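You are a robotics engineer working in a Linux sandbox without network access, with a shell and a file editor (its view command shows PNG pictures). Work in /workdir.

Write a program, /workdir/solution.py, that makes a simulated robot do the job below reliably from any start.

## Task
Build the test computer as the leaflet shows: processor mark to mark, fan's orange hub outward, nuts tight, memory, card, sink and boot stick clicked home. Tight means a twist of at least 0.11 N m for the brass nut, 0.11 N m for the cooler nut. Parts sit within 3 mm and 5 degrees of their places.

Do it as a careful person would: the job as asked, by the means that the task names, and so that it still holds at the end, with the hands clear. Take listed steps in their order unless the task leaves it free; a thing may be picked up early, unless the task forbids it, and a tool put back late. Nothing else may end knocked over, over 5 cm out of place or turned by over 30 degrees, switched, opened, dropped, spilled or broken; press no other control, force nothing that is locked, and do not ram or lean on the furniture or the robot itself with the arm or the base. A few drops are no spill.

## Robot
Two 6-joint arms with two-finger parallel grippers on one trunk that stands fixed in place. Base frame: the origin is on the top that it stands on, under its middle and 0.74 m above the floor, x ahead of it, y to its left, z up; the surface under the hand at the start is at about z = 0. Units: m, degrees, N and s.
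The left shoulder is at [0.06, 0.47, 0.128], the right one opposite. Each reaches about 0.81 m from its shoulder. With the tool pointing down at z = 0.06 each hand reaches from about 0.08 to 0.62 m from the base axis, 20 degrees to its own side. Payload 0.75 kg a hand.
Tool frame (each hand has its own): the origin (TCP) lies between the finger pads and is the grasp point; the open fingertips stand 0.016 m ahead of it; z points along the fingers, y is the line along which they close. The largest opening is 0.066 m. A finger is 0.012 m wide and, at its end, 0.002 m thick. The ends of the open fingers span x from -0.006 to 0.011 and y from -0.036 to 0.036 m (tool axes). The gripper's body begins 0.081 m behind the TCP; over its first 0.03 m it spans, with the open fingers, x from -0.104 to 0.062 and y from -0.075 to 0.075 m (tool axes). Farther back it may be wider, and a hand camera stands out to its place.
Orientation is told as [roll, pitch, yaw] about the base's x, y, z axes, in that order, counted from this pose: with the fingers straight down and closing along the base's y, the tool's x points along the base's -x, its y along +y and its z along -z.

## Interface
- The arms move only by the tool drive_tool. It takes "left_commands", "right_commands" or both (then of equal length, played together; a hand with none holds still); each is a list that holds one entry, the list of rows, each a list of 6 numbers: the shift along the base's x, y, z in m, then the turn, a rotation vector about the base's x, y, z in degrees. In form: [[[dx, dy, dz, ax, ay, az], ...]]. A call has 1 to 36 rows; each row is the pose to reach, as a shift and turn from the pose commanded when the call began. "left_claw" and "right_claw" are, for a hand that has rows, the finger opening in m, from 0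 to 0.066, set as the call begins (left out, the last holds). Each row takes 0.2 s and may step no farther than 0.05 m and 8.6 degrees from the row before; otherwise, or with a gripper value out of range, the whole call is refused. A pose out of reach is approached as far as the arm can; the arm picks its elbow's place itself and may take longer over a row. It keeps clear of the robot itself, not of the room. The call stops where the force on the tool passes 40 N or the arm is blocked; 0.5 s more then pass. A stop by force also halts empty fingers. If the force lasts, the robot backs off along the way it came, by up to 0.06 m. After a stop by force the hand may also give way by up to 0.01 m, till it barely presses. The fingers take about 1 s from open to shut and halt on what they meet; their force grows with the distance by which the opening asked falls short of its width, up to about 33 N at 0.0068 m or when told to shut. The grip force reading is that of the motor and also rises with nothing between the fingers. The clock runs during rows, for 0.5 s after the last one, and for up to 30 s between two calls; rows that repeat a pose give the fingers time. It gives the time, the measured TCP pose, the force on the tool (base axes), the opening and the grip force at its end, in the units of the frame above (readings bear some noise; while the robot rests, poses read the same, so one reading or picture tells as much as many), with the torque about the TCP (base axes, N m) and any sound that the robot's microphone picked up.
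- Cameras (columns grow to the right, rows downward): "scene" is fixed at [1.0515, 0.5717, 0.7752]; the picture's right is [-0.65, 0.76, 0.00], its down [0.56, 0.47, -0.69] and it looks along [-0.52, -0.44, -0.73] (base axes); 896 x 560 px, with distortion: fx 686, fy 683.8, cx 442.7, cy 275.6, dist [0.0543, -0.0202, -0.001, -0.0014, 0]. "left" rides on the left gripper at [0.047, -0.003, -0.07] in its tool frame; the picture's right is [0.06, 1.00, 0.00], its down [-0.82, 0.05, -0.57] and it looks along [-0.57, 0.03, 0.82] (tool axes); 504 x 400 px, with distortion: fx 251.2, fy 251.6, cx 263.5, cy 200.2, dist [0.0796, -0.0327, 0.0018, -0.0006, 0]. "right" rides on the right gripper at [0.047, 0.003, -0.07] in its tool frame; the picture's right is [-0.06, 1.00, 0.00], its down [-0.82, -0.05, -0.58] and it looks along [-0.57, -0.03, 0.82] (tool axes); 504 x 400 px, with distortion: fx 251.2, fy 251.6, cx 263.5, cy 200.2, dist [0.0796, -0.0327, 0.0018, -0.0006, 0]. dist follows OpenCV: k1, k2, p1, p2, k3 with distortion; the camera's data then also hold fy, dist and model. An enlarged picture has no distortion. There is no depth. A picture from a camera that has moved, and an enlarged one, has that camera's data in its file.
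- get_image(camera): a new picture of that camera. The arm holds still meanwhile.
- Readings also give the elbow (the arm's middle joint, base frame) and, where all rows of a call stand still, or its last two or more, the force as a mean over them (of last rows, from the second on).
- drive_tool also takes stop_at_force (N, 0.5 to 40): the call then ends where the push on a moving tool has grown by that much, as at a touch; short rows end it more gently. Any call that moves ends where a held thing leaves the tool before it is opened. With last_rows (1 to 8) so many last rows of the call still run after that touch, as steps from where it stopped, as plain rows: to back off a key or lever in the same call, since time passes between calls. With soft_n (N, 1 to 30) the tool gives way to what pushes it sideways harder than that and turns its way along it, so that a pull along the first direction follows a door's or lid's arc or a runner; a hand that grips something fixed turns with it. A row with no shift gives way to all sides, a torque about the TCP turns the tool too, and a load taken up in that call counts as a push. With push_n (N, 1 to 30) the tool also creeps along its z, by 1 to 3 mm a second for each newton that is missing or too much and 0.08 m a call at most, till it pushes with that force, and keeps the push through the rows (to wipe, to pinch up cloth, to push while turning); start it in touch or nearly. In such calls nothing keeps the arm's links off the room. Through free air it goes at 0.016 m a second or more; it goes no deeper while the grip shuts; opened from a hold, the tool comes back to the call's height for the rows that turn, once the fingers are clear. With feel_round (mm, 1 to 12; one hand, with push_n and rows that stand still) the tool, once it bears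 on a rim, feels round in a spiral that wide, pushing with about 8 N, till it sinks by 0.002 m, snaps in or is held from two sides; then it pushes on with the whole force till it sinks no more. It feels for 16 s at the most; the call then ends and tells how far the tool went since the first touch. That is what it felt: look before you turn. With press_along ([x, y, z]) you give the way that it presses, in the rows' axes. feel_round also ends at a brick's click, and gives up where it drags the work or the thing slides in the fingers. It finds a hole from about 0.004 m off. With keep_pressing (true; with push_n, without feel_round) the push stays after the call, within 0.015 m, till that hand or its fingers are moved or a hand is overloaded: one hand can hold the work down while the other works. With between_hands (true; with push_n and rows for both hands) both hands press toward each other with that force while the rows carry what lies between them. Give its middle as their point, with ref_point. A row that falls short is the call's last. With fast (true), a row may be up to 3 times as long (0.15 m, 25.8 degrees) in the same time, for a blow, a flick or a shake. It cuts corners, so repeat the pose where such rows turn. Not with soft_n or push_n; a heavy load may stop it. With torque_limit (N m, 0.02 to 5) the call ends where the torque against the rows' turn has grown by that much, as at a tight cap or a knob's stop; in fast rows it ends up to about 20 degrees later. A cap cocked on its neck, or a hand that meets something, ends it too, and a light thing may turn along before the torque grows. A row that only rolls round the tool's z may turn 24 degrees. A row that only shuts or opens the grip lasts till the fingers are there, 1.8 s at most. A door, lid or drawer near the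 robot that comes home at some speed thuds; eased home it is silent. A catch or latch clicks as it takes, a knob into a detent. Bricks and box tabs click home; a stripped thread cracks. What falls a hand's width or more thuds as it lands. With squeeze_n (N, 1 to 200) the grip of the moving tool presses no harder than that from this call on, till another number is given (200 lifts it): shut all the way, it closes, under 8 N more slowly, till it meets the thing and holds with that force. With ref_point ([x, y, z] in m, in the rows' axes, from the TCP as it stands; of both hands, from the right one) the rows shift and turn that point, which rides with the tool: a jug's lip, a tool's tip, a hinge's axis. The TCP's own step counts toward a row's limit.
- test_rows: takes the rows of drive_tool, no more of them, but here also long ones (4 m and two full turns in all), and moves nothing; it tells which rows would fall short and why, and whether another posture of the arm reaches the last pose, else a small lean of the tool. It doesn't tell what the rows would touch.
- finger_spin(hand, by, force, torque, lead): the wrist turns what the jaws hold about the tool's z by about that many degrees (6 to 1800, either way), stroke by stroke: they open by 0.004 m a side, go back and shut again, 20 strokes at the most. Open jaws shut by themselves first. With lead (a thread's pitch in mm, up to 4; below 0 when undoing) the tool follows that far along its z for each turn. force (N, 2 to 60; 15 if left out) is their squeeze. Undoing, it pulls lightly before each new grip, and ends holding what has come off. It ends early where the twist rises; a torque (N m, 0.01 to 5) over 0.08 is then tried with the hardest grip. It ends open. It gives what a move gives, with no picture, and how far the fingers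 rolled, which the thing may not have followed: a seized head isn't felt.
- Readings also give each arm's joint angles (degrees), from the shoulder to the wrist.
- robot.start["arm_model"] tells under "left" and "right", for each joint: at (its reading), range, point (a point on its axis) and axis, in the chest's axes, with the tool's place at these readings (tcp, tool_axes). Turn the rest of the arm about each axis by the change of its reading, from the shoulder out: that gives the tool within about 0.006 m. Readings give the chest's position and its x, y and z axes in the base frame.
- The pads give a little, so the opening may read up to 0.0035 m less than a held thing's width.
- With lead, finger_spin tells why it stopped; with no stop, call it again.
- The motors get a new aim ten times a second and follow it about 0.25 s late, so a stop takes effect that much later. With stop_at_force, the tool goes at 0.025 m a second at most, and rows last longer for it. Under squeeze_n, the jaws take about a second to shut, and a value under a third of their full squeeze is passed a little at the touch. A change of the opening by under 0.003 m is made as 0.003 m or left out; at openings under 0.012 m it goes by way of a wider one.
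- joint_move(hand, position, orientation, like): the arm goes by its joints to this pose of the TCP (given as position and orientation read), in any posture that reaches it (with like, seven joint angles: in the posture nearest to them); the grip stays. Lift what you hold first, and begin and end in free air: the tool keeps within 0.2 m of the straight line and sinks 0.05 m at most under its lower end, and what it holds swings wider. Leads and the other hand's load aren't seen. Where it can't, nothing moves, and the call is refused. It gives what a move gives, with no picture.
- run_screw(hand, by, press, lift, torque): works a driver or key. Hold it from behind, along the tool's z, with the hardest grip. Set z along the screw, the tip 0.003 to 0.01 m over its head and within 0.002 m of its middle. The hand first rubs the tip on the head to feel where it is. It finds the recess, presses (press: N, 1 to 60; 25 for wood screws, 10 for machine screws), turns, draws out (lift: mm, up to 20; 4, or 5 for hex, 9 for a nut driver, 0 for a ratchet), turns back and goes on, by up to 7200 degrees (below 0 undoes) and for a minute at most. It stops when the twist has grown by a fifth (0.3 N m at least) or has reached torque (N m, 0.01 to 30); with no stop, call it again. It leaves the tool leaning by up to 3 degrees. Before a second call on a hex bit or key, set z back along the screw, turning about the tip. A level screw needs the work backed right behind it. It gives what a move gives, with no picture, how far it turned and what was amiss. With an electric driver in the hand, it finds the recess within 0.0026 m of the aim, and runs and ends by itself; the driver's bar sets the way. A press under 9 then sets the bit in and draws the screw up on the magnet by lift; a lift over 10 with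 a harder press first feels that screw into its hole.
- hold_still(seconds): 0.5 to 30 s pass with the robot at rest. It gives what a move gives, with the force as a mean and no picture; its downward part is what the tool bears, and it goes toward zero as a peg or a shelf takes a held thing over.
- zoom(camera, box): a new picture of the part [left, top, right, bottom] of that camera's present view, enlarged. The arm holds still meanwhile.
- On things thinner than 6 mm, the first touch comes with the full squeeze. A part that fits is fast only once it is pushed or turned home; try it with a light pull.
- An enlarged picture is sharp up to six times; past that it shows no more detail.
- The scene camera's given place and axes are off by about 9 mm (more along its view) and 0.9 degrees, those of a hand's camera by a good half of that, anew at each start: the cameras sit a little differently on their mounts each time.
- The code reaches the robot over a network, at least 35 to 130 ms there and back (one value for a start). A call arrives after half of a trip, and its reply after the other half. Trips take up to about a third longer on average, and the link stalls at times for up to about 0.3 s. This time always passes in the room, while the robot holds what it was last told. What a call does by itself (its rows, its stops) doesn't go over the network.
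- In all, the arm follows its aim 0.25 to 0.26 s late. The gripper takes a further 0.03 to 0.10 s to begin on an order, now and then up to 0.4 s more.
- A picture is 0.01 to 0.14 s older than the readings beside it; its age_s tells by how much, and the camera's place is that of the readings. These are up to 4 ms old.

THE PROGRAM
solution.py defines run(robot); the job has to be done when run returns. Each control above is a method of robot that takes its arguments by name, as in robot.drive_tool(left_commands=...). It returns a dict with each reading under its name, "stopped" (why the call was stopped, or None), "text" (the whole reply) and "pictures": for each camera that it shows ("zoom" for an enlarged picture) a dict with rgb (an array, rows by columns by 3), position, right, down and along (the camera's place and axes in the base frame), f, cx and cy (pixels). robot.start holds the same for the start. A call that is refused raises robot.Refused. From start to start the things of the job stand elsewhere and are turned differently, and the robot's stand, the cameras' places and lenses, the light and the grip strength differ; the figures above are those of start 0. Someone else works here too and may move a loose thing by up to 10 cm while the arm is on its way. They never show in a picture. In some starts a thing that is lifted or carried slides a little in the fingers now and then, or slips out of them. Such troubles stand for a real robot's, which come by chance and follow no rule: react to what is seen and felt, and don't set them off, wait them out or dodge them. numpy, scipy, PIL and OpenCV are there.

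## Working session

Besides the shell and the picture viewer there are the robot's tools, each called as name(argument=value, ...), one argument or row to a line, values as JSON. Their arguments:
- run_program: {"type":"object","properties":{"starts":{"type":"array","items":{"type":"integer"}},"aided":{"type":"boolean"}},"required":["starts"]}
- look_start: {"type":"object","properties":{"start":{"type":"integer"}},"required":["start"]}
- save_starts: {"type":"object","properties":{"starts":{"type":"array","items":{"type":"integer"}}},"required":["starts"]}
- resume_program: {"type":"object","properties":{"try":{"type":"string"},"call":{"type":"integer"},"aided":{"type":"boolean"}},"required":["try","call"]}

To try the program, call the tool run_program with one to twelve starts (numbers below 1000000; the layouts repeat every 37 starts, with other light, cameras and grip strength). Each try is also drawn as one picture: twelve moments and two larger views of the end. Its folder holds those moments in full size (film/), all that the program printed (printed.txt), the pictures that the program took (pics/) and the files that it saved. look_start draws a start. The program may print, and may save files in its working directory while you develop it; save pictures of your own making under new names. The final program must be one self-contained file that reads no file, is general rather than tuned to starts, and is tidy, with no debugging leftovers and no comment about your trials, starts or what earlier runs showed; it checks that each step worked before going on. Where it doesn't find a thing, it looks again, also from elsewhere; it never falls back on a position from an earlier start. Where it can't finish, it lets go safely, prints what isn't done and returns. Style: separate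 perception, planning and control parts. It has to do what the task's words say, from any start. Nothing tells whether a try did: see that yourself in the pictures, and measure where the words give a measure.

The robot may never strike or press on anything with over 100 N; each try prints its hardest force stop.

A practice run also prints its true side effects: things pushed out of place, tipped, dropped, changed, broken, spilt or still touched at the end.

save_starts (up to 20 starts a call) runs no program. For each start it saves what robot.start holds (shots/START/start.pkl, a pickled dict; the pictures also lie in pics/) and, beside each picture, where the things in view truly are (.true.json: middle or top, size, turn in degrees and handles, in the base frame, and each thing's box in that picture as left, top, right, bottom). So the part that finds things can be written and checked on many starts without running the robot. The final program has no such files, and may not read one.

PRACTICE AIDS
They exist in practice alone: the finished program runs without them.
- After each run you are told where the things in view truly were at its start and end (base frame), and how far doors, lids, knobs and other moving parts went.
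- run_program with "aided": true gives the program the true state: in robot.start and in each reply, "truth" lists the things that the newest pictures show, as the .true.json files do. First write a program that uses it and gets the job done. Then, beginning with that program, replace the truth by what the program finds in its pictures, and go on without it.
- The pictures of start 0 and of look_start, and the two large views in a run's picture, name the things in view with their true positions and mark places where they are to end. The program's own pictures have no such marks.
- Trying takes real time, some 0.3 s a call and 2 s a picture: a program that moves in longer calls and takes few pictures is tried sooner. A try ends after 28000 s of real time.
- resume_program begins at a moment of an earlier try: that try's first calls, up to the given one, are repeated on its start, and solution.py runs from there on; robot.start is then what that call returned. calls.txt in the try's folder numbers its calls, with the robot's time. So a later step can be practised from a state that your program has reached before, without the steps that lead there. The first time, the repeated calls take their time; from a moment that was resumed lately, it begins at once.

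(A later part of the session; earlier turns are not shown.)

```bash
cd /workdir; sed -n 480,600p src/i_skills.py; cat src/j_job.py
```

```text
    def review(self, camera, part, seat, height):
        """Look how a part sits that has been let go, and tell whether it is in its seat, at a height above it."""
        expected = raised(height)(seat.local)
        self.estimate.attach(part, seat.base, expected, restated(spread(1.2, 1.8), np.eye(3), part.kind.middle))
        self.estimate.loosen(self.world.frame, JOSTLED)
        seen = [self.eyes.inspect(name, part, seat.base, effort=2)[1] for name in (camera, "scene")]
        if not any(seen) and not self.eyes.confirm(camera, part, ASTRAY):
            raise Missing(f"the {part.name} isn't seen in its place")
        most = min(0.65 * (part.kind.mouth * MM - height) + 0.3 * MM, 3.5 * MM)
        most += MM * (not part.kind.clicks and np.abs(foot_offsets(part, seat)[:, :2]).max() < 0.8 * MM)
        sits = np.linalg.norm(self.offset(part, seat)[:2]) < 2.8 * MM and clearance(part, seat) - height < most
        note("REVIEW", part.name, seen, sits, height / MM, clearance(part, seat) / MM, dd(seat.pose, part.pose))
        return sits

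    def note_seated(self, part, seat, height=0.0):
        """From now on take a part to sit squarely in its seat, within the seat's play."""
        play = np.clip(part.local[:3, 3] - seat.local[:3, 3], -0.5 * MM, 0.5 * MM) * [1, 1, 0]
        self.estimate.attach(part, seat.base, shift(play + Z * height) @ seat.local, SEATED)

    def push_home(self, hand, point, most=48):
        """Push straight down ever harder until a click is heard, or the hand sinks because something slides."""
        start = hand.tool
        for force in range(8, most + 1, 4):
            if hand.heard_click or start[2, 3] - hand.tool[2, 3] > 7 * MM:
                break
            hand.nudge(raised(hand.tool[2, 3] - start[2, 3] - MM)(start), point, push=-Z * force)
            note("push", force, dd(start, hand.tool), hand.force)
        return hand.heard_click

    def press(self, part, stance, most=48):
        """Press on a part with the tips of the shut fingers. Tells whether it clicked."""
        hand = self.use(stance.arm)
        hand.travel(raised(14 * MM)(stance.tool), 0)
        self.eyes.confirm(hand.name, part)
        target = part.pose @ stance.grasp
        hand.settle(raised(2.5 * MM)(target), 0.6 * MM)
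        hand.heard = ""
        hand.nudge(raised(-MM)(target), push=-3 * Z)
        clicked = self.push_home(hand, carry(hand.tool, PAD), most)
        hand.ease()
        hand.slide(raised(0.025)(hand.tool))
        return clicked

    def screw(self, nut, seat, stance, angle):
        """Run a nut down its stud stroke by stroke, and go on until the hardest grip slips on it.
        Tells by how much the twist has grown in the end."""
        hand, turned = self.use(stance.arm), inverse(seat.pose) @ stance.place
        first, feed = self.offset(nut, seat)[2], THREAD_PITCH * angle / (360 * DEG)
        last = max(3, int(np.ceil(200 * DEG / angle)))

        def place(height):
            self.estimate.attach(nut, seat.base, raised(max(height, 0))(seat.local @ turned), SEATED)

        place(0)
        opening = roomy_opening(self.world, nut, replace(stance, place=nut.pose), self.arc(nut, stance, angle))
        opening = min(opening, opened(stance.width, 4 * MM))
        place(first)
        stance.arm.tried.append(stance.tool)
        self.straddle(hand, nut, replace(stance, place=nut.pose), opening)
        twists, grown, free = [], 0.0, hand.free_twist
        for height in np.arange(first - feed, -3.5 * THREAD_PITCH, -feed):
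            place(height + feed)
            self.swivel(hand, raised(-0.7 * MM)(self.arc(nut, stance, angle)), 0, 1, 2 * (height < THREAD_PITCH))
            twists.append(hand.twist)
            if hand.arm.opening < stance.width - 4 * MM:
                break
            if first > 2 * THREAD_PITCH:
                free = np.median(twists[:max(int(0.7 * first / feed), 2)])
            note("stroke", height / MM, twists[-1], hand.force, hand.arm.opening / MM)
            grown = np.median(twists[-last:]) - free if height < -0.4 * THREAD_PITCH else 0.0
            place(height)
            if grown > TIGHT_TWIST:
                break
            self.swivel(hand, self.arc(nut, stance, angle)[::-1], opening, 2)
            if len(twists) % (2 * last) == 0 and self.eyes.confirm(hand.name, nut, SEATED):
                note("NUT", height / MM, dd(seat.pose, nut.pose))
        hand.free_twist = free
        self.part_with(hand, nut, opening)
        note("TWIST", grown, free, opening / MM, np.array(twists[-2 * last:]) - free)
        return grown

    def arc(self, nut, stance, angle):
        tools = [nut.pose @ pose(rot(-Z * turn)) @ stance.grasp for turn in np.linspace(0, angle, int(angle / (7 * DEG)) + 2)]
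        return np.array(tools)

    def swivel(self, hand, tools, claw, before, after=0):
        """Set the fingers and go along an arc round a nut, the faster the less the hand leans."""
        stride = STRIDE * np.clip(2.6 - np.arccos(-tools[0, 2, 2]) / (22 * DEG), 1.25, 2.6)
        hand.follow(hand.arm.joints_for(tools)[0], claw, stride, stride, False, before, after)

    def drag_frame(self, stance, move):
        """Pull the frame over the table by one of its standoffs."""
        hand, frame = self.use(stance.arm), self.world.frame
        hand.travel(raised(0.025)(stance.tool), opened(stance.width, 2 * TAKING))
        self.eyes.measure(self.eyes.view(hand.name), frame, slack=JOSTLED)
        target = frame.pose @ stance.grasp
        hand.settle(target, MM)
        hand.shut()
        start = hand.tool[:3, 3]
        hand.haul(shift(move) @ hand.tool)
        frame.local, frame.moved = shift((hand.tool[:3, 3] - start) * [1, 1, 0]) @ frame.local, True
        hand.open(opened(stance.width, 2 * TAKING))
        hand.slide(raised(0.04)(hand.tool))
        self.estimate.loosen(frame, restated(spread((2, 2, 0.05), (0.02, 0.02, 2)), np.eye(3), carry(stance.grasp, PAD)))
        for camera in ("scene", hand.name):
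            self.eyes.measure(self.eyes.view(camera, carry(frame.pose, frame.shape.corners)), frame, effort=3)
        note("frame", dd(at(), frame.local))
# ======================================================================================
# The job, step by step as the leaflet shows it
# ======================================================================================

ATTEMPTS, PATIENCE = 8, 1000
NEARBY, STANDING, ANYWHERE = (0.17, True), (2.0, False), (2.0, True)


@dataclass(eq=False)
class Step:
    """A seat and the parts of which any one may go into it."""
    title: str
    parts: list
    seat: Seat


def leaflet_steps(world):
    frame, board = world.frame, world.board
    return ([Step("main board", [board], Seat(frame, at(0, -42, 25.6)))]
            + [Step("brass nut on the board", world.brass_nuts, Seat(frame, at(*spot, 25.6))) for spot in BOARD_STUDS]
            + [Step("coin cell", [world.coin], Seat(board, at(83, -5, 1.7))),
               Step("chipset sink", [world.sink], Seat(board, at(79, 45, 1.5))),
               Step("processor", [world.processor], Seat(board, at(20, 0, 2.75))),
               Step("contact frame", [world.contact_frame], Seat(board, at(20, 0, 0))),
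               Step("tower cooler", [world.cooler], Seat(board, at(20, 0, 7.4)))]
            + [Step("cooler nut", world.cooler_nuts, Seat(board, at(*spot, 18.4))) for spot in COOLER_STUDS]
            + [Step("fan", [world.fan], Seat(world.cooler, at(0, -33, 27)))]
            + [Step("memory stick", [stick], Seat(board, at(*MEMORY_SLOTS[slot], 2.7))) for stick, slot in zip(world.memory, (2, 0))]
            + [Step("video card", [world.card], Seat(board, at(-80, 20, 2.8))),
               Step("brass nut on the post", world.brass_nuts, Seat(frame, at(*POST, 139.6))),
               Step("boot stick", [world.boot_stick], Seat(board, at(83, -45.5, 3.7)))]
            + [Step("slim drive", [drive], Seat(frame, at(*bay, 16.3))) for drive, bay in zip(world.drives, BAYS)])


class Job:
    def __init__(self, robot, start):
        self.robot, self.world = robot, World(start)
        self.eyes = Eyes(robot, self.world, start)
        self.skills = Skills(robot, self.world, self.eyes)
        self.steps = leaflet_steps(self.world)
        self.estimate = self.world.estimate
        self.seated, self.done, self.oriented, self.pressed = {}, [], set(), []

    def calibrate(self):
        """Find the trays from the scene camera, then learn each arm's errors from its own camera's views of them."""
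        world, eyes, skills = self.world, self.eyes, self.skills
        views = (eyes.view("scene") if attempt else eyes.plain["scene"] for attempt in range(4))
        if not any(eyes.measure(view, world.table, eyes.fixtures(), effort=4 + 6 * attempt) for attempt, view in enumerate(views)):
            raise Trouble("the trays aren't seen")
        for arm in world.arms.values():
            eyes.measure_fingers(eyes.plain[arm.name], arm, 2)
        for arm in world.arms.values():
            skills.rest(arm)
        for corners in BENCH_HALVES[:2]:
            eyes.measure(eyes.view("scene", corners), world.table, eyes.fixtures())
        for part in world.parts:
            if part.kind.size > 0.05:
                part.known = eyes.inspect("scene", part, None, World.RESTING, least=0.52)[1]
        for arm in world.arms.values():
            for x, y, distance in ((0.05, 0.33, 0.3), (0.08, 0.2, 0.24)):
                point = np.array([x, y * arm.side, 0])
                if skills.look_at(point, distance, arms=[arm]):
                    view = eyes.view(arm.name)
                    eyes.measure_fingers(view, arm)
                    eyes.measure(view, world.table, eyes.fixtures(), effort=3)
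                    eyes.spot(arm.name, view, [part for part in world.unknown if part.kind.stands], point, 0.25)

    def survey(self):
        """Find the parts that aren't in their holders, and pull the frame within easy reach."""
        world, skills = self.world, self.skills
        self.calibrate()
        for part in world.unknown:
            try:
                part.known or skills.search(part, [STANDING] if part.kind.stands else [NEARBY, ANYWHERE])
            except Missing as missing:
                print(missing)
        note("SURVEY", [(part.name, dd(at(), part.pose)) for part in world.parts if part.moved or not part.known])
        drag = plan_drag(world)
        try:
            if drag:
                skills.drag_frame(*drag)
        except Trouble as trouble:
            print(trouble)
            skills.withdraw()
            self.eyes.find_frame()

    def lose(self, part):
        """Forget where a part is, but for a hint at where to look first."""
        part.haunts.append(part.pose)
        self.estimate.attach(part, self.world.table, part.pose, ASTRAY)
        self.seated.pop(part, None)
        self.oriented.discard(part)
        part.known = False

    def choose(self, step):
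        """Of the parts that fit a seat, the one that is easiest to take."""
        def cost(part):
            try:
                return plan_pick(self.world, part).cost + 20 * (1 - part.pose[2, 2]) if part.known else 1000
            except Trouble:
                return 500

        spare = [part for part in step.parts if part not in self.seated]
        return spare[0] if len(spare) == 1 else min(spare, key=cost)

    def orient(self, part):
        if len(part.kind.twins) > 1 and part not in self.oriented:
            self.skills.orient(part)
            self.oriented.add(part)

    def clear_away(self, blocker, part):
        """Move something that keeps the hand from a part."""
        skills = self.skills
        try:
            skills.take(blocker, plan_pick(self.world, blocker))
            skills.put_aside(blocker, part)
        except Trouble:
            skills.withdraw()
            if skills.holds(blocker):
                skills.put_aside(blocker)
            else:
                self.lose(blocker)
                skills.search(blocker, [NEARBY, ANYWHERE])
            raise

    def bring(self, part, seat):
        """Carry a part to its seat, by way of the other hand or of a place to stand if need be. Tells the last stance."""
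        world, skills = self.world, self.skills
        for _ in range(10):
            self.orient(part)
            if not world.holder(part) and lies_flat(part):
                shove = part.kind is not CARD and plan_shove(world, part)
                if shove:
                    note("SHOVE", shove[0].cost, shove[1] / MM)
                    skills.shove(part, *shove)
                    continue
                skills.raise_flat(part)
            try:
                route = plan_route(world, part, seat)
            except NoRoute:
                if world.holder(part):
                    skills.put_aside(part)
                    raise
                blocker = blocker_of(world, part)
                if blocker:
                    self.clear_away(blocker, part)
                else:
                    skills.take(part, plan_pick(world, part))
                continue
            note("ROUTE", part.name, [(s.arm.name[0], round(s.cost), round(np.degrees(np.arccos(-s.tool[2, 2]))) if s.place is not None else 0) for s in route.stances], route.in_air)
            stances = route.stances
            if not world.holder(part):
                skills.take(part, stances[0])
                if skills.has_slid(part, stances[0].grasp):
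                    continue
            if len(stances) == 2:
                return stances[1]
            if not route.in_air:
                skills.park(part, stances[1])
                continue
            skills.pass_over(part, stances[1], stances[2])
            if len(stances) == 4 and not skills.has_slid(part, stances[3].grasp):
                return stances[3]
        raise Trouble(f"the {part.name} doesn't get nearer to its place")

    def nearest_seat(self, part, seat):
        """Of the ways in which a part may sit in a seat, the one nearest to how it lies."""
        turn = max(part.kind.alike, key=lambda turn: np.trace(inverse(seat.pose @ turn) @ part.pose))
        return Seat(seat.base, seat.local @ turn)

    def lies_in(self, part, seat):
        move, turn = difference(self.nearest_seat(part, seat).pose, part.pose)
        return np.linalg.norm(move[:2]) < 2 * MM and move[2] < 0.4 * (part.kind.mouth + 1.5 * part.kind.snug) * MM and (
            np.linalg.norm(turn[:2] if part.kind.screws else turn) < (10 if part.kind is COIN else 4) * DEG)

    def place(self, part, seat):
        """Put a part into its seat and click it home if it is of that kind."""
        world, skills, kind = self.world, self.skills, part.kind
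        height = kind.snug * MM
        self.orient(part)
        if not world.holder(part) and self.lies_in(part, seat):
            seat, clicked, sits = self.nearest_seat(part, seat), False, True
            height = np.clip(skills.offset(part, seat)[2] + MM, 0, height) if kind.screws else height
            self.estimate.attach(part, seat.base, raised(height)(seat.local), LET_GO)
        else:
            stance = self.bring(part, seat)
            seat = Seat(seat.base, inverse(seat.base.pose) @ stance.place)
            clicked = skills.set_in(part, seat, stance)
            sits = clicked or skills.review(stance.arm.name, part, seat, height)
        near = np.linalg.norm(skills.offset(part, seat)) < height + 4 * MM
        if not clicked and not kind.screws and (sits == kind.clicks or kind is MEMORY) and near:
            stance = plan_press(world, part)
            clicked = skills.press(part, stance, 56 if kind.clicks else 8)
            sits = clicked or skills.review(stance.arm.name, part, seat, height)
            self.pressed.append(part)
        silent = kind.clicks and self.pressed.count(part) > 1 and clearance(part, seat) < 0.5 * height + 0.5 * MM
        if not sits or kind.clicks and not clicked and not silent:
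            raise Trouble(f"the {part.name} isn't home")
        skills.note_seated(part, seat, height * kind.screws)
        if kind is FAN:
            skills.orient(part)
            if not self.lies_in(part, seat):
                raise Trouble("the fan's orange hub doesn't face outward")
        self.seated[part] = seat
        self.forget_tries()

    def forget_tries(self):
        for arm in self.world.arms.values():
            arm.tried.clear()

    def tighten(self, nut):
        """Turn a nut until it is felt to be tight and seen to be down. One that sinks too low is upside down."""
        skills = self.skills
        for attempt in range(4):
            seat = self.seated[nut]
            stance, angle = plan_stroke(self.world, nut, seat)
            note("STROKE", stance.arm.name, angle / DEG, np.degrees(np.arccos(-stance.tool[2, 2])))
            twist = skills.screw(nut, seat, stance, angle)
            skills.review(stance.arm.name, nut, seat, 0)
            offset = skills.offset(nut, seat)
            if np.linalg.norm(offset[:2]) > 3 * MM or offset[2] > nut.kind.mouth * MM - MM:
                raise Missing(f"the {nut.name} isn't on its stud")
            if offset[2] < -2 * MM and twist < TIGHT_TWIST / 2:
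                self.estimate.attach(nut, seat.base, nut.local @ NUT_FLIP, LET_GO)
                self.place(nut, self.seated.pop(nut))
                continue
            down = offset[2] < (1.4 if twist > TIGHT_TWIST else 1.0) * MM
            skills.note_seated(nut, seat, 0 if down else offset[2])
            if down and twist > TIGHT_TWIST / (1 + attempt):
                print(f"The {nut.name} is down, and the fingers slip on it at a twist of about {twist:.2f} N m.")
                return
        raise Trouble(f"the {nut.name} doesn't come tight")

    def carry_out(self, step):
        """Do one step, and try again from how things then stand whenever it goes wrong."""
        self.forget_tries()
        part, deadline = self.choose(step), self.skills.clock + PATIENCE
        for _ in range(ATTEMPTS):
            if self.skills.clock > deadline:
                break
            try:
                if not part.known:
                    self.skills.search(part, [NEARBY, ANYWHERE] if part.haunts else [STANDING, ANYWHERE])
                if part not in self.seated:
                    self.place(part, step.seat)
                if part.kind.screws:
                    self.tighten(part)
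                self.done.append(step)
                return
            except Exception as trouble:
                print(f"{step.title}: {trouble}")
                note("TROUBLE", repr(trouble), "" if isinstance(trouble, Trouble) else __import__("traceback").format_exc())
                self.skills.withdraw()
                if not self.skills.holds(part) and (part not in self.seated or isinstance(trouble, Missing)):
                    self.lose(part)
                    self.eyes.find_frame()
        raise Trouble(f"giving up on the {step.title}")

    def finish(self):
        """Put down what is still held, take the hands away and tell what isn't done."""
        for arm in self.world.arms.values():
            try:
                for part in filter(self.skills.holds, self.world.family(arm.tool)):
                    self.skills.put_aside(part)
                self.skills.rest(arm)
            except Exception as trouble:
                print(trouble)
        left = [step.title for step in self.steps if step not in self.done]
        print("Not done: " + ", ".join(left) if left else "The test computer is built.")

    def run(self):
        try:
            self.survey()
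            for step in self.steps:
                self.carry_out(step)
        except Exception as trouble:
            print(trouble)
        finally:
            self.finish()


def run(robot):
    Job(robot, first_look(robot)).run()
```

```bash
cd /workdir; cat src/h_control.py
```

```text
# ======================================================================================
# Control: moving the soft, sticky joints to where they are wanted
# ======================================================================================

SAG = np.radians([0, -0.115, -0.115, -0.8, -0.7, 0])
DEAD_BAND = np.radians([0.28, 0.33, 0.52, 0.15, 0.13, 0.3])
DEAD_BAND_PER_LOAD = np.radians([0, 0.035, 0, 0, 0, 0])
STIFFNESS = np.array([100, 310, 350, 70, 80, 14])
ROW_SCATTER = spread(1.0, 0.12)
JOINT_SCATTER = np.radians([0.04, 0.04, 0.06, 0.1, 0.1, 0.1])
JOINT_SETS = np.array(list(product((False, True), repeat=6)))[1:]
MOST_ROWS, LONGEST_ROW, WIDEST_TURN, STRIDE = 36, 0.049, 8.4 * DEG, 0.044
EVEN = np.array([1, 1, 1, 0.03, 0.03, 0.03])


class Dropped(Trouble):
    """The fingers have lost what they held."""


class Refusal(Trouble):
    """The robot hasn't taken an order."""


class Hand:
    """Drives one arm. It aims each joint past its goal by the joint's sag and friction, which it learns as it goes."""

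    def __init__(self, robot, world, arm):
        self.robot, self.world, self.arm, self.name = robot, world, arm, arm.name
        self.learnt = np.zeros((6, 2))
        self.unsure = np.tile(np.diag(np.radians([0.15, 0.1]) ** 2), (6, 1, 1))
        self.reply, self.heard, self.free_twist = robot.start, "", 0.08
        self.load, self.held_width, self.pushing = 0.0, None, False
        self._lose_track()

    @property
    def tool(self):
        return self.arm.tool.pose

    @property
    def force(self):
        return self.world.stand.pose[:3, :3] @ self.reply[self.name + "_force"]

    @property
    def twist(self):
        """The torque on the tool about the vertical."""
        return self.reply[self.name + "_torque"][2]

    @property
    def heard_click(self):
        return "snap" in self.heard or "click" in self.heard

    def lead(self, joints, heading):
        """How far the motors must aim past the joints to keep them there, or to move them on in the heading."""
        now = posture(joints)
        weight = now.gravity()
        band = DEAD_BAND + DEAD_BAND_PER_LOAD * np.abs(weight) + self.learnt[:, 1]
        return SAG * weight + self.load * now.jacobian(now.tool[:3, 3])[2] / STIFFNESS + self.learnt[:, 0] + heading * band

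    def _learn(self, aim, heading, drift, scatter):
        self.unsure += np.diag([drift, 0.015 * DEG]) ** 2
        miss = aim - self.arm.joints - self.lead(self.arm.joints, heading)
        for joint in np.flatnonzero((heading != 0) & (np.abs(miss) < 0.9 * DEG)):
            row = np.array([1, heading[joint]])
            cross = self.unsure[joint] @ row
            gain = cross / (row @ cross + scatter[joint] ** 2)
            self.learnt[joint] += gain * miss[joint]
            self.unsure[joint] -= np.outer(gain, cross)

    def _row_scatter(self):
        now = posture(self.arm.joints)
        back = np.linalg.pinv(now.jacobian(now.tool[:3, 3]))
        return np.sqrt(np.diag(back @ ROW_SCATTER @ back.T))

    def _pose_for(self, aim):
        return self.arm.nominal @ posture(aim).tool

    def _at_ease(self):
        """The commanded pose under which the arm stays where it is and presses on nothing."""
        return self._pose_for(self.arm.joints + self.lead(self.arm.joints, 0))

    def _lose_track(self):
        """After a call that moved the commanded pose by itself, guess it from the readings."""
        self.command, self.exact = self._at_ease(), False

    def _call(self, name, **arguments):
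        try:
            self.reply = getattr(self.robot, name)(**arguments)
        except self.robot.Refused as refusal:
            raise Refusal(str(refusal)) from refusal
        self.heard += "".join(text for text in self.reply["text"].splitlines() if text.startswith("heard"))
        for arm in self.world.arms.values():
            arm.read(self.reply)
        done = not self.reply["stopped"] and "out of reach" not in self.reply["text"]
        if not done:
            self._lose_track()
        if self.held_width is not None:
            if self.arm.opening < self.held_width - max(1.2 * MM, 0.3 * self.held_width):
                self.load, self.held_width = 0.0, None
                raise Dropped(f"it slipped out of the {self.name} hand")
            if "left the tool" in self.reply["text"]:
                self.shut()
                raise Trouble(f"it came loose in the {self.name} hand")
        return done

    def _jump(self, command):
        """Set the commanded pose outright, which is more exact than rows. Tells whether the robot took the order."""
        angles = Rotation.from_matrix(command[:3, :3] @ DOWN).as_euler("xyz", degrees=True)
        before = self.command, self.exact
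        self.command, self.exact = command, True
        try:
            self._call("joint_move", hand=self.name, position=command[:3, 3].tolist(), orientation=angles.tolist(),
                       like=list(self.reply[self.name + "_joint angles"]))
        except Refusal as refusal:
            note("REFUSED", str(refusal))
            self.command, self.exact = before
            return False
        return True

    def play(self, commands, claw=None, **options):
        """Run through commanded poses, a row for each. Tells whether all of them were run."""
        rows, scale = [self.command], 3 if options.get("fast") else 1
        for command in commands:
            start = rows[-1]
            move, turn = difference(start, command)
            count = int(max(np.linalg.norm(move) / LONGEST_ROW, np.linalg.norm(turn) / WIDEST_TURN) / scale) + 1
            rows += [between(start, command, (index + 1) / count) for index in range(count)]
        if claw is not None:
            overrun = MM if 0 < claw < self.arm.opening - 3 * MM else 0
            options[self.name + "_claw"] = float(np.clip(claw + overrun, 0, WIDEST))
        for first in range(1, len(rows), MOST_ROWS):
            batch = rows[first:first + MOST_ROWS]
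            steps = [np.r_[move, turn / DEG].tolist() for move, turn in (difference(self.command, row) for row in batch)]
            before, self.command = self.command, batch[-1]
            try:
                if not self._call("drive_tool", **{self.name + "_commands": [steps]}, **options):
                    return False
            except Refusal:
                self.command = before
                raise
        return True

    def follow(self, waypoints, claw=None, longest=STRIDE, shortest=8 * MM, free=True, before=0, after=0):
        """Go along a path in joint space that begins where the arm is, with some still rows before and after."""
        expected, commands, self.pushing = self.arm.joints, [self._at_ease()] * before, False
        for joints in paced([self.arm.joints] + list(waypoints), longest, shortest)[0]:
            heading = np.sign(joints - expected) * (np.abs(joints - expected) > 0.06 * DEG)
            expected = np.where(heading != 0, joints, expected)
            aim = expected + self.lead(expected, heading)
            commands.append(self._pose_for(aim))
        done = self.play(commands + commands[-1:] * after, claw, fast=bool(longest > LONGEST_ROW))
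        if done and free and self.exact:
            self._learn(aim, heading, 0.1 * DEG, self._row_scatter())
        return done

    def slide(self, target, claw=None, **options):
        """Move the tool along a straight line."""
        return self.follow(line(self.arm, self.tool, target), claw, **options)

    def get_clear(self, opening, room=8 * MM):
        """Draw back until the hand has some room round it, also with its fingers at another opening."""
        waypoints = way_out(self.world, self.arm, max(opening, self.arm.opening), room)
        if waypoints:
            self.follow(waypoints)

    def travel(self, target, claw=None):
        """Bring the tool to a pose by a free way. The fingers move only where they have room for it."""
        if claw is not None and abs(claw - self.arm.opening) < 1.5 * MM:
            claw = None
        if claw is not None:
            router = Router(self.world, self.arm, max(self.arm.opening, claw))
            if min(router.room(self.arm.joints), router.room(self.arm.joints_for(target)[0])) < 8 * MM:
                self.get_clear(claw)
                self.play([self.command], claw)
                claw = None
        for lowest in (0, 0.25, 0.39):
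            router = Router(self.world, self.arm, max(self.arm.opening, claw or 0))
            done = self.follow(router.way(self.arm.joints, self.arm.joints_for(target)[0], lowest), claw)
            if not self.exact:
                self._jump(self._at_ease())
            if done or np.linalg.norm(self.miss(target) * EVEN) < 8 * MM:
                return
        raise Trouble(f"the {self.name} arm is blocked")

    def miss(self, target, focus=None):
        """The shift at focus and the turn that are left to the target."""
        focus = self.tool[:3, 3] if focus is None else focus
        change = target @ inverse(self.tool)
        return np.r_[carry(change, focus) - focus, rotvec(change)]

    def nudge(self, target, focus=None, weights=EVEN, push=None, wary=False):
        """A short step toward the target with as few joints as will do, since each joint that moves adds scatter.
        With push, a force at focus, the motors lean on as far as it takes to exert it there.
        A wary step may land on something, so nothing is learnt from it if it ends short."""
        focus = self.tool[:3, 3] if focus is None else focus
        effect, way = self.arm.linkage.effect(focus), unit(self.miss(target, focus)[:3])
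        weighted, wanted = effect * weights[:, None], self.miss(target, focus) * weights
        whole = self.arm.joints_for(target)[0] - self.arm.joints
        if 0.5 * DEG < np.abs(whole).max() < 25 * DEG and np.linalg.norm(wanted) > 4 * MM:
            wanted = weighted @ whole
        columns = weighted[None] * JOINT_SETS[:, None]
        steps = np.linalg.solve(columns.transpose(0, 2, 1) @ columns + 0.004 ** 2 * np.eye(6),
                                (wanted @ columns)[..., None])[..., 0]
        costs = ((steps @ weighted.T - wanted) ** 2).sum(axis=1) + JOINT_SETS @ ((weighted * JOINT_SCATTER) ** 2).sum(axis=0)
        step = steps[(costs + 0.01 ** 2 * (steps ** 2).sum(axis=1)).argmin()]
        strain = np.zeros(6) if push is None else effect[:3].T @ push / STIFFNESS
        aim = self.arm.joints + step + strain + self.lead(self.arm.joints + step, np.sign(step))
        self.pushing = push is not None
        exact = self._jump(self._pose_for(aim))
        if not exact:
            self.play([self._pose_for(aim)])
        if self.exact and push is None and not (wary and self.miss(target, focus)[:3] @ way > 2 * MM):
            self._learn(aim, np.sign(step), 0.02 * DEG, JOINT_SCATTER if exact else self._row_scatter())

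    def settle(self, target, tolerance, focus=None, weights=EVEN, tries=5, wary=False):
        """Nudge until the readings show the tool near enough to the target; tells the miss that is left."""
        for attempt in range(tries + 1):
            left = np.linalg.norm(self.miss(target, focus) * weights)
            if left < tolerance * (1 + 0.15 * attempt) or attempt == tries:
                return left
            self.nudge(target, focus, weights, wary=wary)

    def haul(self, target, tries=24):
        """Drag what the fingers hold over the table in short steps, pulling harder whenever it sticks."""
        pull = 6.0
        for _ in range(tries):
            miss, before = self.miss(target)[:3] * [1, 1, 0], self.tool[:3, 3]
            if np.linalg.norm(miss) < 4 * MM or pull > 30:
                return
            step = unit(miss) * min(np.linalg.norm(miss), 8 * MM)
            self.nudge(shift(step - miss) @ target, push=unit(miss) * pull)
            share = (self.tool[:3, 3] - before) @ step / (step @ step)
            pull += 2 * (share < 0.3) - 1.5 * (share > 1.2)
            note("haul", pull, self.miss(target)[:3] / MM, self.force)

    def ease(self):
        """Stop pushing, so that the hand doesn't lunge once it is free."""
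        if self.pushing and not self._jump(self._at_ease()):
            self.play([self._at_ease()])
        self.pushing = False

    def shut(self):
        """Close the fingers and tell how far apart they stay."""
        self.ease()
        self.play([self._at_ease()], 0)
        return self.arm.opening

    def open(self, opening):
        self.pushing |= self.load > 0.5
        self.load, self.held_width = 0.0, None
        self.ease()
        self.play([self._at_ease()], opening)
```

```bash
cd /workdir; sed -n 1,400p src/g_planning.py
```

```text
# ======================================================================================
# Planning: which hand takes a part how, and by which way the arm goes
# ======================================================================================

USABLE_STRETCH = 0.597
TAKING, LEAVING, STAND_OFF, HEADROOM = 3 * MM, 2.5 * MM, 4 * MM, 11 * MM
BOARD_SPOTS = ((-54, 25, 0), (-54, -5, 0), (-54, 55, 0), (-54, 80, 0), (60, 12, 0), (-10, -66, 0), (-15, 60, 0))
PEDESTALS = ((5, 101.8, 31), (-12, 101.8, 31), (22, 101.8, 31))
PULLS = np.array([[-30, -21, 0], [-31, 17, 0]]) * MM
ASIDE_XS, ASIDE_YS = (-230, -175, -60, 40), (170, 300, 400, 500)
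PLATE_SPOTS = ((-25, 125, 12), (-70, 135, 12), (-20, 105, 12))


class Trouble(Exception):
    """A step didn't work out."""


class NoRoute(Trouble):
    """No grasp brings a part from where it is to its seat."""


def posture_cost(arm, tools):
    """How awkward tool poses are for an arm; infinite where it can't take them."""
    joints, stretch = arm.joints_for(tools)
    cost = 0.09 / np.maximum(FULL_STRETCH + 0.005 - stretch, 0.001) + 0.5 * (joints[..., 3] / (90 * DEG)) ** 2
    cost += (np.maximum(38 * DEG - joints[..., 4], 0) / (12 * DEG)) ** 2 + 0.3 * (joints[..., 5] / (150 * DEG)) ** 4
    return np.where((stretch < USABLE_STRETCH) & ((joints > JOINT_LOW) & (joints < JOINT_HIGH)).all(axis=-1), cost, np.inf)


def lean_cost(tools):
    """Hands and cameras that look straight down work best."""
    sight = 0.82 * tools[..., 2, 2] - 0.57 * tools[..., 2, 0]
    lean, slant = (np.arccos(np.clip(-cosine, -1, 1)) for cosine in (tools[..., 2, 2], sight))
    return (lean / (30 * DEG)) ** 2 + 0.5 * (slant / (60 * DEG)) ** 2


def closeness_cost(bodies, obstacles, least, ample):
    free = gap(skin(bodies), obstacles, ample)
    if free < max(0.5 * least - 1.2 * MM, -0.2 * MM):
        return np.inf
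    return 2 * ((ample - free) / (ample - least)) ** 2 + 2 * max(least - free, 0) / MM


def hand_cost(tool, opening, obstacles, leeway=0.0):
    """How cramped a hand is among obstacles, if the fingertips want some more leeway; infinite where it touches one."""
    bodies = hand_bodies(tool, opening)
    cost = closeness_cost(bodies[2:], obstacles, 2 * MM, 12 * MM)
    return cost if cost == np.inf else cost + 0.5 * closeness_cost(bodies[:2], obstacles, 0.3 * MM + leeway, 2.5 * MM + leeway)


def repeat_cost(arm, tools):
    """Tool poses like those that an arm has tried in vain are shunned, the more so the oftener it has."""
    count = sum((np.linalg.norm(tools[..., :3, 3] - tried[:3, 3], axis=-1) < 8 * MM)
                & (np.abs(tools[..., :3, 1] @ tried[:3, 1]) > 0.94) for tried in arm.tried)
    return np.maximum(2 * count - 1, 0) ** 2


def link_cost(arm, tool, obstacles):
    """How close an arm's links come to the obstacles other than the first, which is the table."""
    return closeness_cost(list(zip(LINKS, arm.links_at(arm.joints_for(tool)[0]))), obstacles[1:], 10 * MM, 30 * MM)


@dataclass
class Stance:
    """An arm with a grasp on a part that stands at a place."""
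    arm: Arm
    grasp: np.ndarray
    width: float
    place: np.ndarray
    cost: float

    @property
    def tool(self):
        return self.place @ self.grasp


def roomy_opening(world, part, stance, tools=None):
    """A comfortable opening for fingers in a stance, or as near to it as the things round them allow."""
    obstacles = world.obstacles([part]) + [(part.shape, stance.place)]
    for margin in np.array([7, 5.5, 4]) * MM:
        opening = opened(stance.width, margin + 2.5 * MM)
        hands = [body for tool in ([stance.tool] if tools is None else tools)
                 for height in (0, 0.012) for body in hand_bodies(raised(height)(tool), opening)]
        if gap(skin(hands), obstacles, MM) > 0.15 * MM:
            return opened(stance.width, margin)
    return opened(stance.width, TAKING)


def pivot_cost(kind, places, tools):
    """How hard a part's weight tries to swing it about the line between the pads, or to prise them apart."""
    lever = places[..., :3, :3] @ kind.middle + places[..., :3, 3] - tools[..., :3, :3] @ PAD - tools[..., :3, 3]
    torque = kind.weight * np.cross(lever, Z)
    return ((torque * tools[..., :3, 1]).sum(axis=-1) / 0.03) ** 2 + (np.linalg.norm(torque, axis=-1) / 0.17) ** 6


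class Access:
    """What each of some grasps costs one arm, at the best of some places of the part and through moves from there."""

    def __init__(self, arm, kind, grasps, places, moves, obstacles, margin):
        self.arm, self.kind, self.grasps, self.places = arm, kind, grasps, np.array(places)
        self.obstacles, self.margin, self.known = obstacles, margin, {}
        self.tools = np.array([[move(place) @ grasps.tools for move in moves] for place in places])
        self.rough = posture_cost(arm, self.tools).max(axis=1) + lean_cost(self.tools[:, 0])
        self.rough += pivot_cost(kind, self.places[:, None], self.tools[:, 0]) + grasps.costs / 2
        self.rough += repeat_cost(arm, self.tools[:, 0])
        self.leeway = 1.6 * MM if kind.screws and margin == TAKING else 0.0

    @property
    def least(self):
        return self.rough.min(axis=0)

    def only(self, place):
        result = copy(self)
        result.places, result.tools, result.rough = (each[[place]] for each in (self.places, self.tools, self.rough))
        return result

    def crowding(self, place, index):
        tools = self.tools[place, :, index]
        key = fingerprint(tools[0])
            opening = opened(self.grasps.widths[index], self.margin)
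            cost = 0.0 if self.grasps.free(index, self.kind.shape) else np.inf
            for tool in tools:
                cost = cost if cost == np.inf else max(cost, hand_cost(tool, opening, self.obstacles, self.leeway))
            if cost < np.inf:
                shut = hand_bodies(tools[0], self.grasps.widths[index])[:2]
                cost = max(cost, 0.5 * closeness_cost(shut, self.obstacles, 0.3 * MM, 2.5 * MM))
                cost += link_cost(self.arm, tools[0], self.obstacles)
            self.known[key] = cost

    def stance(self, index):
        best, cost = 0, np.inf
        for place in np.argsort(self.rough[:, index]):
            if self.rough[place, index] >= cost:
                break
            total = self.rough[place, index] + self.crowding(place, index)
            if total < cost:
                best, cost = place, total
        return Stance(self.arm, self.grasps.tools[index], self.grasps.widths[index], self.places[best], cost)


class Anyhow:
    """Stands in for an Access where an arm only holds a part for a while, so that its grasp has to suit no place."""

    def __init__(self, arm, kind, obstacles):
        self.arm, self.kind, self.grasps, self.obstacles = arm, kind, kind.grasps, obstacles
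        self.least = kind.grasps.costs / 2

    def stance(self, index):
        cost = self.least[index] if self.grasps.free(index, self.kind.shape) else np.inf
        return Stance(self.arm, self.grasps.tools[index], self.grasps.widths[index], None, cost)


@dataclass
class Route:
    """A part's way to its seat: stances for taking and leaving it in turn. Hands may meet in the air."""
    stances: list
    extra: float = 0.0
    in_air: bool = False

    @property
    def cost(self):
        return sum(stance.cost for stance in self.stances) + self.extra


NO_ROUTE = Route([], 60.0)


def cheaper(*routes):
    return min(routes, key=lambda route: route.cost)


def direct_route(take, leave, best):
    """One grasp that serves at both ends, if that beats the best route so far."""
    first = take.least
    bounds = first + leave.least
    for rank, index in enumerate(np.argsort(bounds)):
        if bounds[index] >= best.cost * (0.92 - rank / 1500 if best.stances else 1):
            break
        end = leave.stance(index)
        if end.cost + first[index] < best.cost:
            best = cheaper(best, Route([take.stance(index), end]))
    return best


def set_down_route(take, drop, lift, leave, best, extra=3.0):
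    """The part is set down at one of the places that drop and lift share, and taken anew."""
    second = (lift.rough + leave.least).min(axis=1)
    bounds = (take.least + drop.rough).min(axis=1) + second + extra
    for rank, place in enumerate(np.argsort(bounds)[:30]):
        if bounds[place] >= (0.85 - 0.02 * rank * bool(best.stances)) * best.cost:
            break
        there = direct_route(take, drop.only(place), Route([], best.cost - second[place] - extra))
        if there.stances:
            onward = direct_route(lift.only(place), leave, Route([], best.cost - there.cost - extra))
            if onward.stances:
                best = Route(there.stances + onward.stances, extra)
    return best


def backed(tool, distance):
    return tool @ shift(-Z * distance)


def clash_cost(shape, giving, taking, room=TAKING):
    """How close two hands come to each other as one takes a part over and the other draws back."""
    cost = 0.0
    for backs in ((0, 0), (0, 0.018), (0.018, 0), (0, 0.04), (0.04, 0)):
        first, second = (hand_bodies(backed(stance.grasp, back), opened(stance.width, margin))
                         for stance, back, margin in zip((giving, taking), backs, (LEAVING, room)))
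        if gap(skin(first + second, 2), [(shape, at())], MM) < MM:
            return np.inf
        cost = max(cost, closeness_cost(first[2:], second, 7 * MM, 20 * MM) + closeness_cost(first[:2], second, 3 * MM, 10 * MM))
        if cost == np.inf:
            break
    return cost


def meeting_opening(shape, giving, taking):
    """The widest opening of the taking hand that brings the hands hardly closer to each other."""
    least = clash_cost(shape, giving, taking)
    margins = (margin for margin in np.array([9, 7, 5]) * MM if clash_cost(shape, giving, taking, margin) < least + 1)
    return opened(taking.width, next(margins, TAKING))


def meeting(world, kind, giving, taking, obstacles):
    """Stances of the two hands at the best place in the air for passing a part."""
    across = unit(giving.grasp[:3, 2] - taking.grasp[:3, 2])
    middle = (giving.grasp[:3, 3] + taking.grasp[:3, 3]) / 2
    ahead = -Y * giving.arm.side
    lined = Rotation.align_vectors([ahead], [across])[0].as_matrix()
    turns = [rot(Z * yaw * DEG) @ rot(X * tip * DEG) @ rot(ahead * roll * DEG) @ lined
             for yaw, tip, roll in product((-20, 0, 20), (-25, 0, 25), range(0, 360, 20))]
    spots = list(product((0.34, 0.42), (-0.08, 0, 0.08), (0.23, 0.29)))
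    places = world.stand.pose @ np.array([shift(spot) @ pose(turn) @ shift(-middle) for spot in spots for turn in turns])
    costs = np.zeros((2, len(places)))
    for cost, stance in zip(costs, (giving, taking)):
        tools = places @ stance.grasp
        cost += np.maximum(posture_cost(stance.arm, tools), posture_cost(stance.arm, backed(tools, 0.05)))
        cost += 0.05 * lean_cost(tools) + pivot_cost(kind, places, tools)
    for index in np.argsort(costs.sum(axis=0))[:25]:
        if costs[:, index].sum() == np.inf:
            break
        pair = [Stance(stance.arm, stance.grasp, stance.width, places[index], cost)
                for stance, cost in zip((giving, taking), costs[:, index])]
        left, right = (stance.arm.bodies(stance.arm.joints_for(stance.tool)[0]) for stance in pair)
        moving = skin(left + right + [(kind.shape, places[index])], 3)
        if min(gap(moving, obstacles, 0.03), gap(skin(left[-2:], 2), right, 0.03), gap(skin(right[-2:], 2), left, 0.03)) >= 0.03:
            return pair
    return None


def passing_costs(giving, taking):
    """For each pair of two hands' grasps, roughly how awkward it is to hold a part with both."""
    def apart(point):
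        ends = [grasps.tools[:, :3] @ np.r_[point, 1] for grasps in (giving, taking)]
        return np.linalg.norm(ends[0][:, None] - ends[1][None], axis=2)

    palms = apart(-0.1 * Z)
    crossed = np.abs(giving.tools[:, :3, 1] @ taking.tools[:, :3, 1].T) < 0.2
    crossed &= giving.tools[:, :3, 2] @ taking.tools[:, :3, 2].T < -0.5
    return np.where((palms > 0.1) & (crossed | (apart(PAD) > 0.009)), (np.maximum(0.16 - palms, 0) / 0.03) ** 2, np.inf)


def air_route(world, take, leave, best, extra=3.0):
    """The part passes from one hand to the other in the air."""
    extras = extra + passing_costs(take.grasps, leave.grasps)
    least, stances, effort = (take.least, leave.least), ({}, {}), 0
    bounds = least[0][:, None] + least[1][None] + extras + 3
    while bounds.min() < best.cost - 0.5 and effort < (400 if best.stances else 1500):
        pair = np.unravel_index(bounds.argmin(), bounds.shape)
        fresh = [side for side in (0, 1) if pair[side] not in stances[side]]
        if fresh:
            side, index = fresh[0], pair[fresh[0]]
            stances[side][index] = (take, leave)[side].stance(index)
            (bounds, bounds.T)[side][index] += stances[side][index].cost - least[side][index]
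            effort += 0.2
            continue
        bounds[pair], giving, taking = np.inf, stances[0][pair[0]], stances[1][pair[1]]
        route = Route([giving, taking], extras[pair] + clash_cost(take.kind.shape, giving, taking), True)
        effort += 1
        if route.cost + 3 < best.cost - 0.5:
            meet = meeting(world, take.kind, giving, taking, leave.obstacles)
            effort += 15
            if meet:
                route.stances[1:1] = meet
                best = cheaper(best, route)
    return best


def relay_route(world, take, leave):
    """The other hand holds the part for a while, so that the first one can take it anew."""
    helper = Anyhow(world.other(take.arm), take.kind, leave.obstacles)
    helper.least = helper.least + ((take.least - take.least.min())[:, None] + passing_costs(take.grasps, helper.grasps)).min(axis=0)
    for _ in range(8):
        onward = air_route(world, helper, leave, NO_ROUTE)
        if not onward.stances:
            break
        unlike = np.abs(helper.grasps.tools - onward.stances[0].grasp)
        chosen = copy(helper)
        chosen.least = np.where(unlike.max(axis=(1, 2)) == 0, helper.least, np.inf)
        there = air_route(world, take, chosen, NO_ROUTE)
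        if there.stances:
            return Route(there.stances + onward.stances[1:], there.extra + onward.extra, True)
        helper.least = np.where((unlike[:, :3, 3].max(axis=1) < 6 * MM) & (unlike.max(axis=(1, 2)) < 0.4), np.inf, helper.least)
    return NO_ROUTE


def stands_firm(relief, shape, place):
    """Whether a shape is borne on all sides of its middle, even if it is set down a little off."""
    foot = shape.skin[shape.skin[:, 2] < 0.3 * MM] @ place[:3, :3].T
    reaches = foot @ np.array([rot(Z * turn * DEG)[0] for turn in range(0, 360, 30)]).T
    borne = [relief.under(place[:3, 3] + foot + 3 * MM * slip) > place[2, 3] - MM for slip in (X, -X, Y, -Y)]
    return all(each.any() and reaches[each].max(axis=0).min() > 3.5 * MM for each in borne)


def parking_places(world, part, obstacles):
    """Places on the board and on the frame's plate where a part may stand for a while, and that have a roomy way down.
    The card stands on its end, on a tray."""
    if part.kind is CARD:
        on_end = pose(rot(X * 90 * DEG), -Z * part.shape.low[1]) @ shift(-part.kind.middle * [1, 0, 1])
        places = [at(x, y, TRAY_FLOOR, yaw) @ on_end for x, y, yaw in product((-20, 30, 80), (-260, -320, -380), range(0, 360, 30))]
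        return [place for place in places if gap(carry(place, part.shape.skin) + 9 * MM * Z, obstacles, 8 * MM) >= 8 * MM]
    bases = [world.frame.pose @ at(*spot) for spot in PLATE_SPOTS]
    if world.board.parent is world.frame:
        spots = BOARD_SPOTS + (PEDESTALS if part.shape.high[2] < 0.02 else ())
        spots += tuple(product((-45, -10, 55), (-66, -35, 20, 50, 68), [0])) if part.kind.screws else ()
        bases += [world.board.pose @ at(*spot) for spot in spots]
    if world.cooler.parent is world.board and part.kind.screws:
        bases.append(world.cooler.pose @ at(z=106.1))
    places = [base @ at(yaw=yaw) for base in bases for yaw in np.arange(0, 360 / len(part.kind.alike), 15)]
    points, relief = part.shape.skin[::len(part.shape.skin) // 500 + 1], Relief(obstacles, BENCH_LOW, BENCH_HIGH)
    column = np.concatenate([np.r_[points[::3], part.shape.corners] + height * Z for height in np.arange(0.025, 0.15, 0.025)])
    return [place for place in places if gap(carry(place, points) + 2.5 * MM * Z, obstacles, 2.4 * MM) >= 2.4 * MM
            and gap(carry(place, column), obstacles, HEADROOM) >= HEADROOM and stands_firm(relief, part.shape, place)]


def held_grasp(world, part):
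    return Grasps(inverse(part.local)[None], np.array([world.holder(part).opening + MM]), np.zeros(1), {0: True})


def takings(world, part, grasps, obstacles):
    """Each arm's access to a part where it lies. The fingers may cant one that has play in its holder."""
    cants = (0, -part.kind.play, part.kind.play) if part.kind.play and not part.moved else (0,)
    places = [part.pose @ turn_about(Y * cant * DEG, 3.5 * MM * Z) for cant in cants]
    takes = [Access(arm, part.kind, grasps, places, [raised(0), raised(0.03)], obstacles, TAKING) for arm in world.arms.values()]
    for take in takes:
        take.rough[1:] += 2
    return takes


def plan_route(world, part, seat):
    """The easiest way to bring a part from where it lies, or from the hand that has it, to its seat."""
    kind, obstacles, holder = part.kind, world.obstacles(world.family(part)), world.holder(part)
    parking = cache(lambda: parking_places(world, part, obstacles) if kind.stands or kind is CARD else [])

    def leaving(arm, grasps):
        moves = [raised(kind.let_go * MM), raised((kind.mouth + 10) * MM)]
        return Access(arm, kind, grasps, [seat.pose @ turn for turn in kind.alike], moves, obstacles, LEAVING)

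    def better(best, takes):
        for take in takes:
            best = direct_route(take, leaves[take.arm] if take.grasps is kind.grasps else leaving(take.arm, take.grasps), best)
        for take, leave in sorted(product(takes, leaves.values()), key=lambda pair: pair[0].least.min() + pair[1].least.min()):
            least = take.least.min() + leave.least.min()
            if least + 7 < best.cost and parking():
                drop = Access(take.arm, kind, take.grasps, parking(), [raised(0)], obstacles, LEAVING)
                lift = Access(leave.arm, kind, leave.grasps, parking(), [raised(0)], obstacles, TAKING)
                best = set_down_route(take, drop, lift, leave, best)
            if take.arm is not leave.arm and least + 9 < best.cost:
                best = air_route(world, take, leave, best, 6.0 if kind.stands else 3.0)
        return best

    leaves = {arm: leaving(arm, kind.grasps) for arm in world.arms.values()}
    if holder:
        takes = [Access(holder, kind, held_grasp(world, part), [part.pose], [raised(0)], [], 0)]
        takes[0].rough[:] = 0
    else:
        takes = takings(world, part, kind.grasps, obstacles)
    best = better(NO_ROUTE, takes)
    lying = not holder and part.moved and best.cost > 25 and kind.lying_grasps(part.pose)
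    if lying:
        takes = takings(world, part, lying, obstacles) + takes
        best = better(best, takes[:2])
    for take in takes:
        if best.cost > 45 and take.least.min() + leaves[take.arm].least.min() < 30:
            best = cheaper(best, relay_route(world, take, leaves[take.arm]))
    if not best.stances:
        raise NoRoute(f"no way to bring the {part.name} to its place")
    return best


def plan_stroke(world, nut, seat):
    """The best long clockwise stroke about a seated nut: the stance where it starts, and its angle."""
    step, count = 7.5, 48
    every, obstacles = nut.kind.grasps, world.obstacles([nut])
    chosen = (every.tools[:, 1, 1] > 0.999) & (every.costs < 0.5)
    grasps = Grasps(every.tools[chosen], every.widths[chosen], every.costs[chosen])
    places = [seat.pose @ at(yaw=-step * index) for index in range(count)]
```

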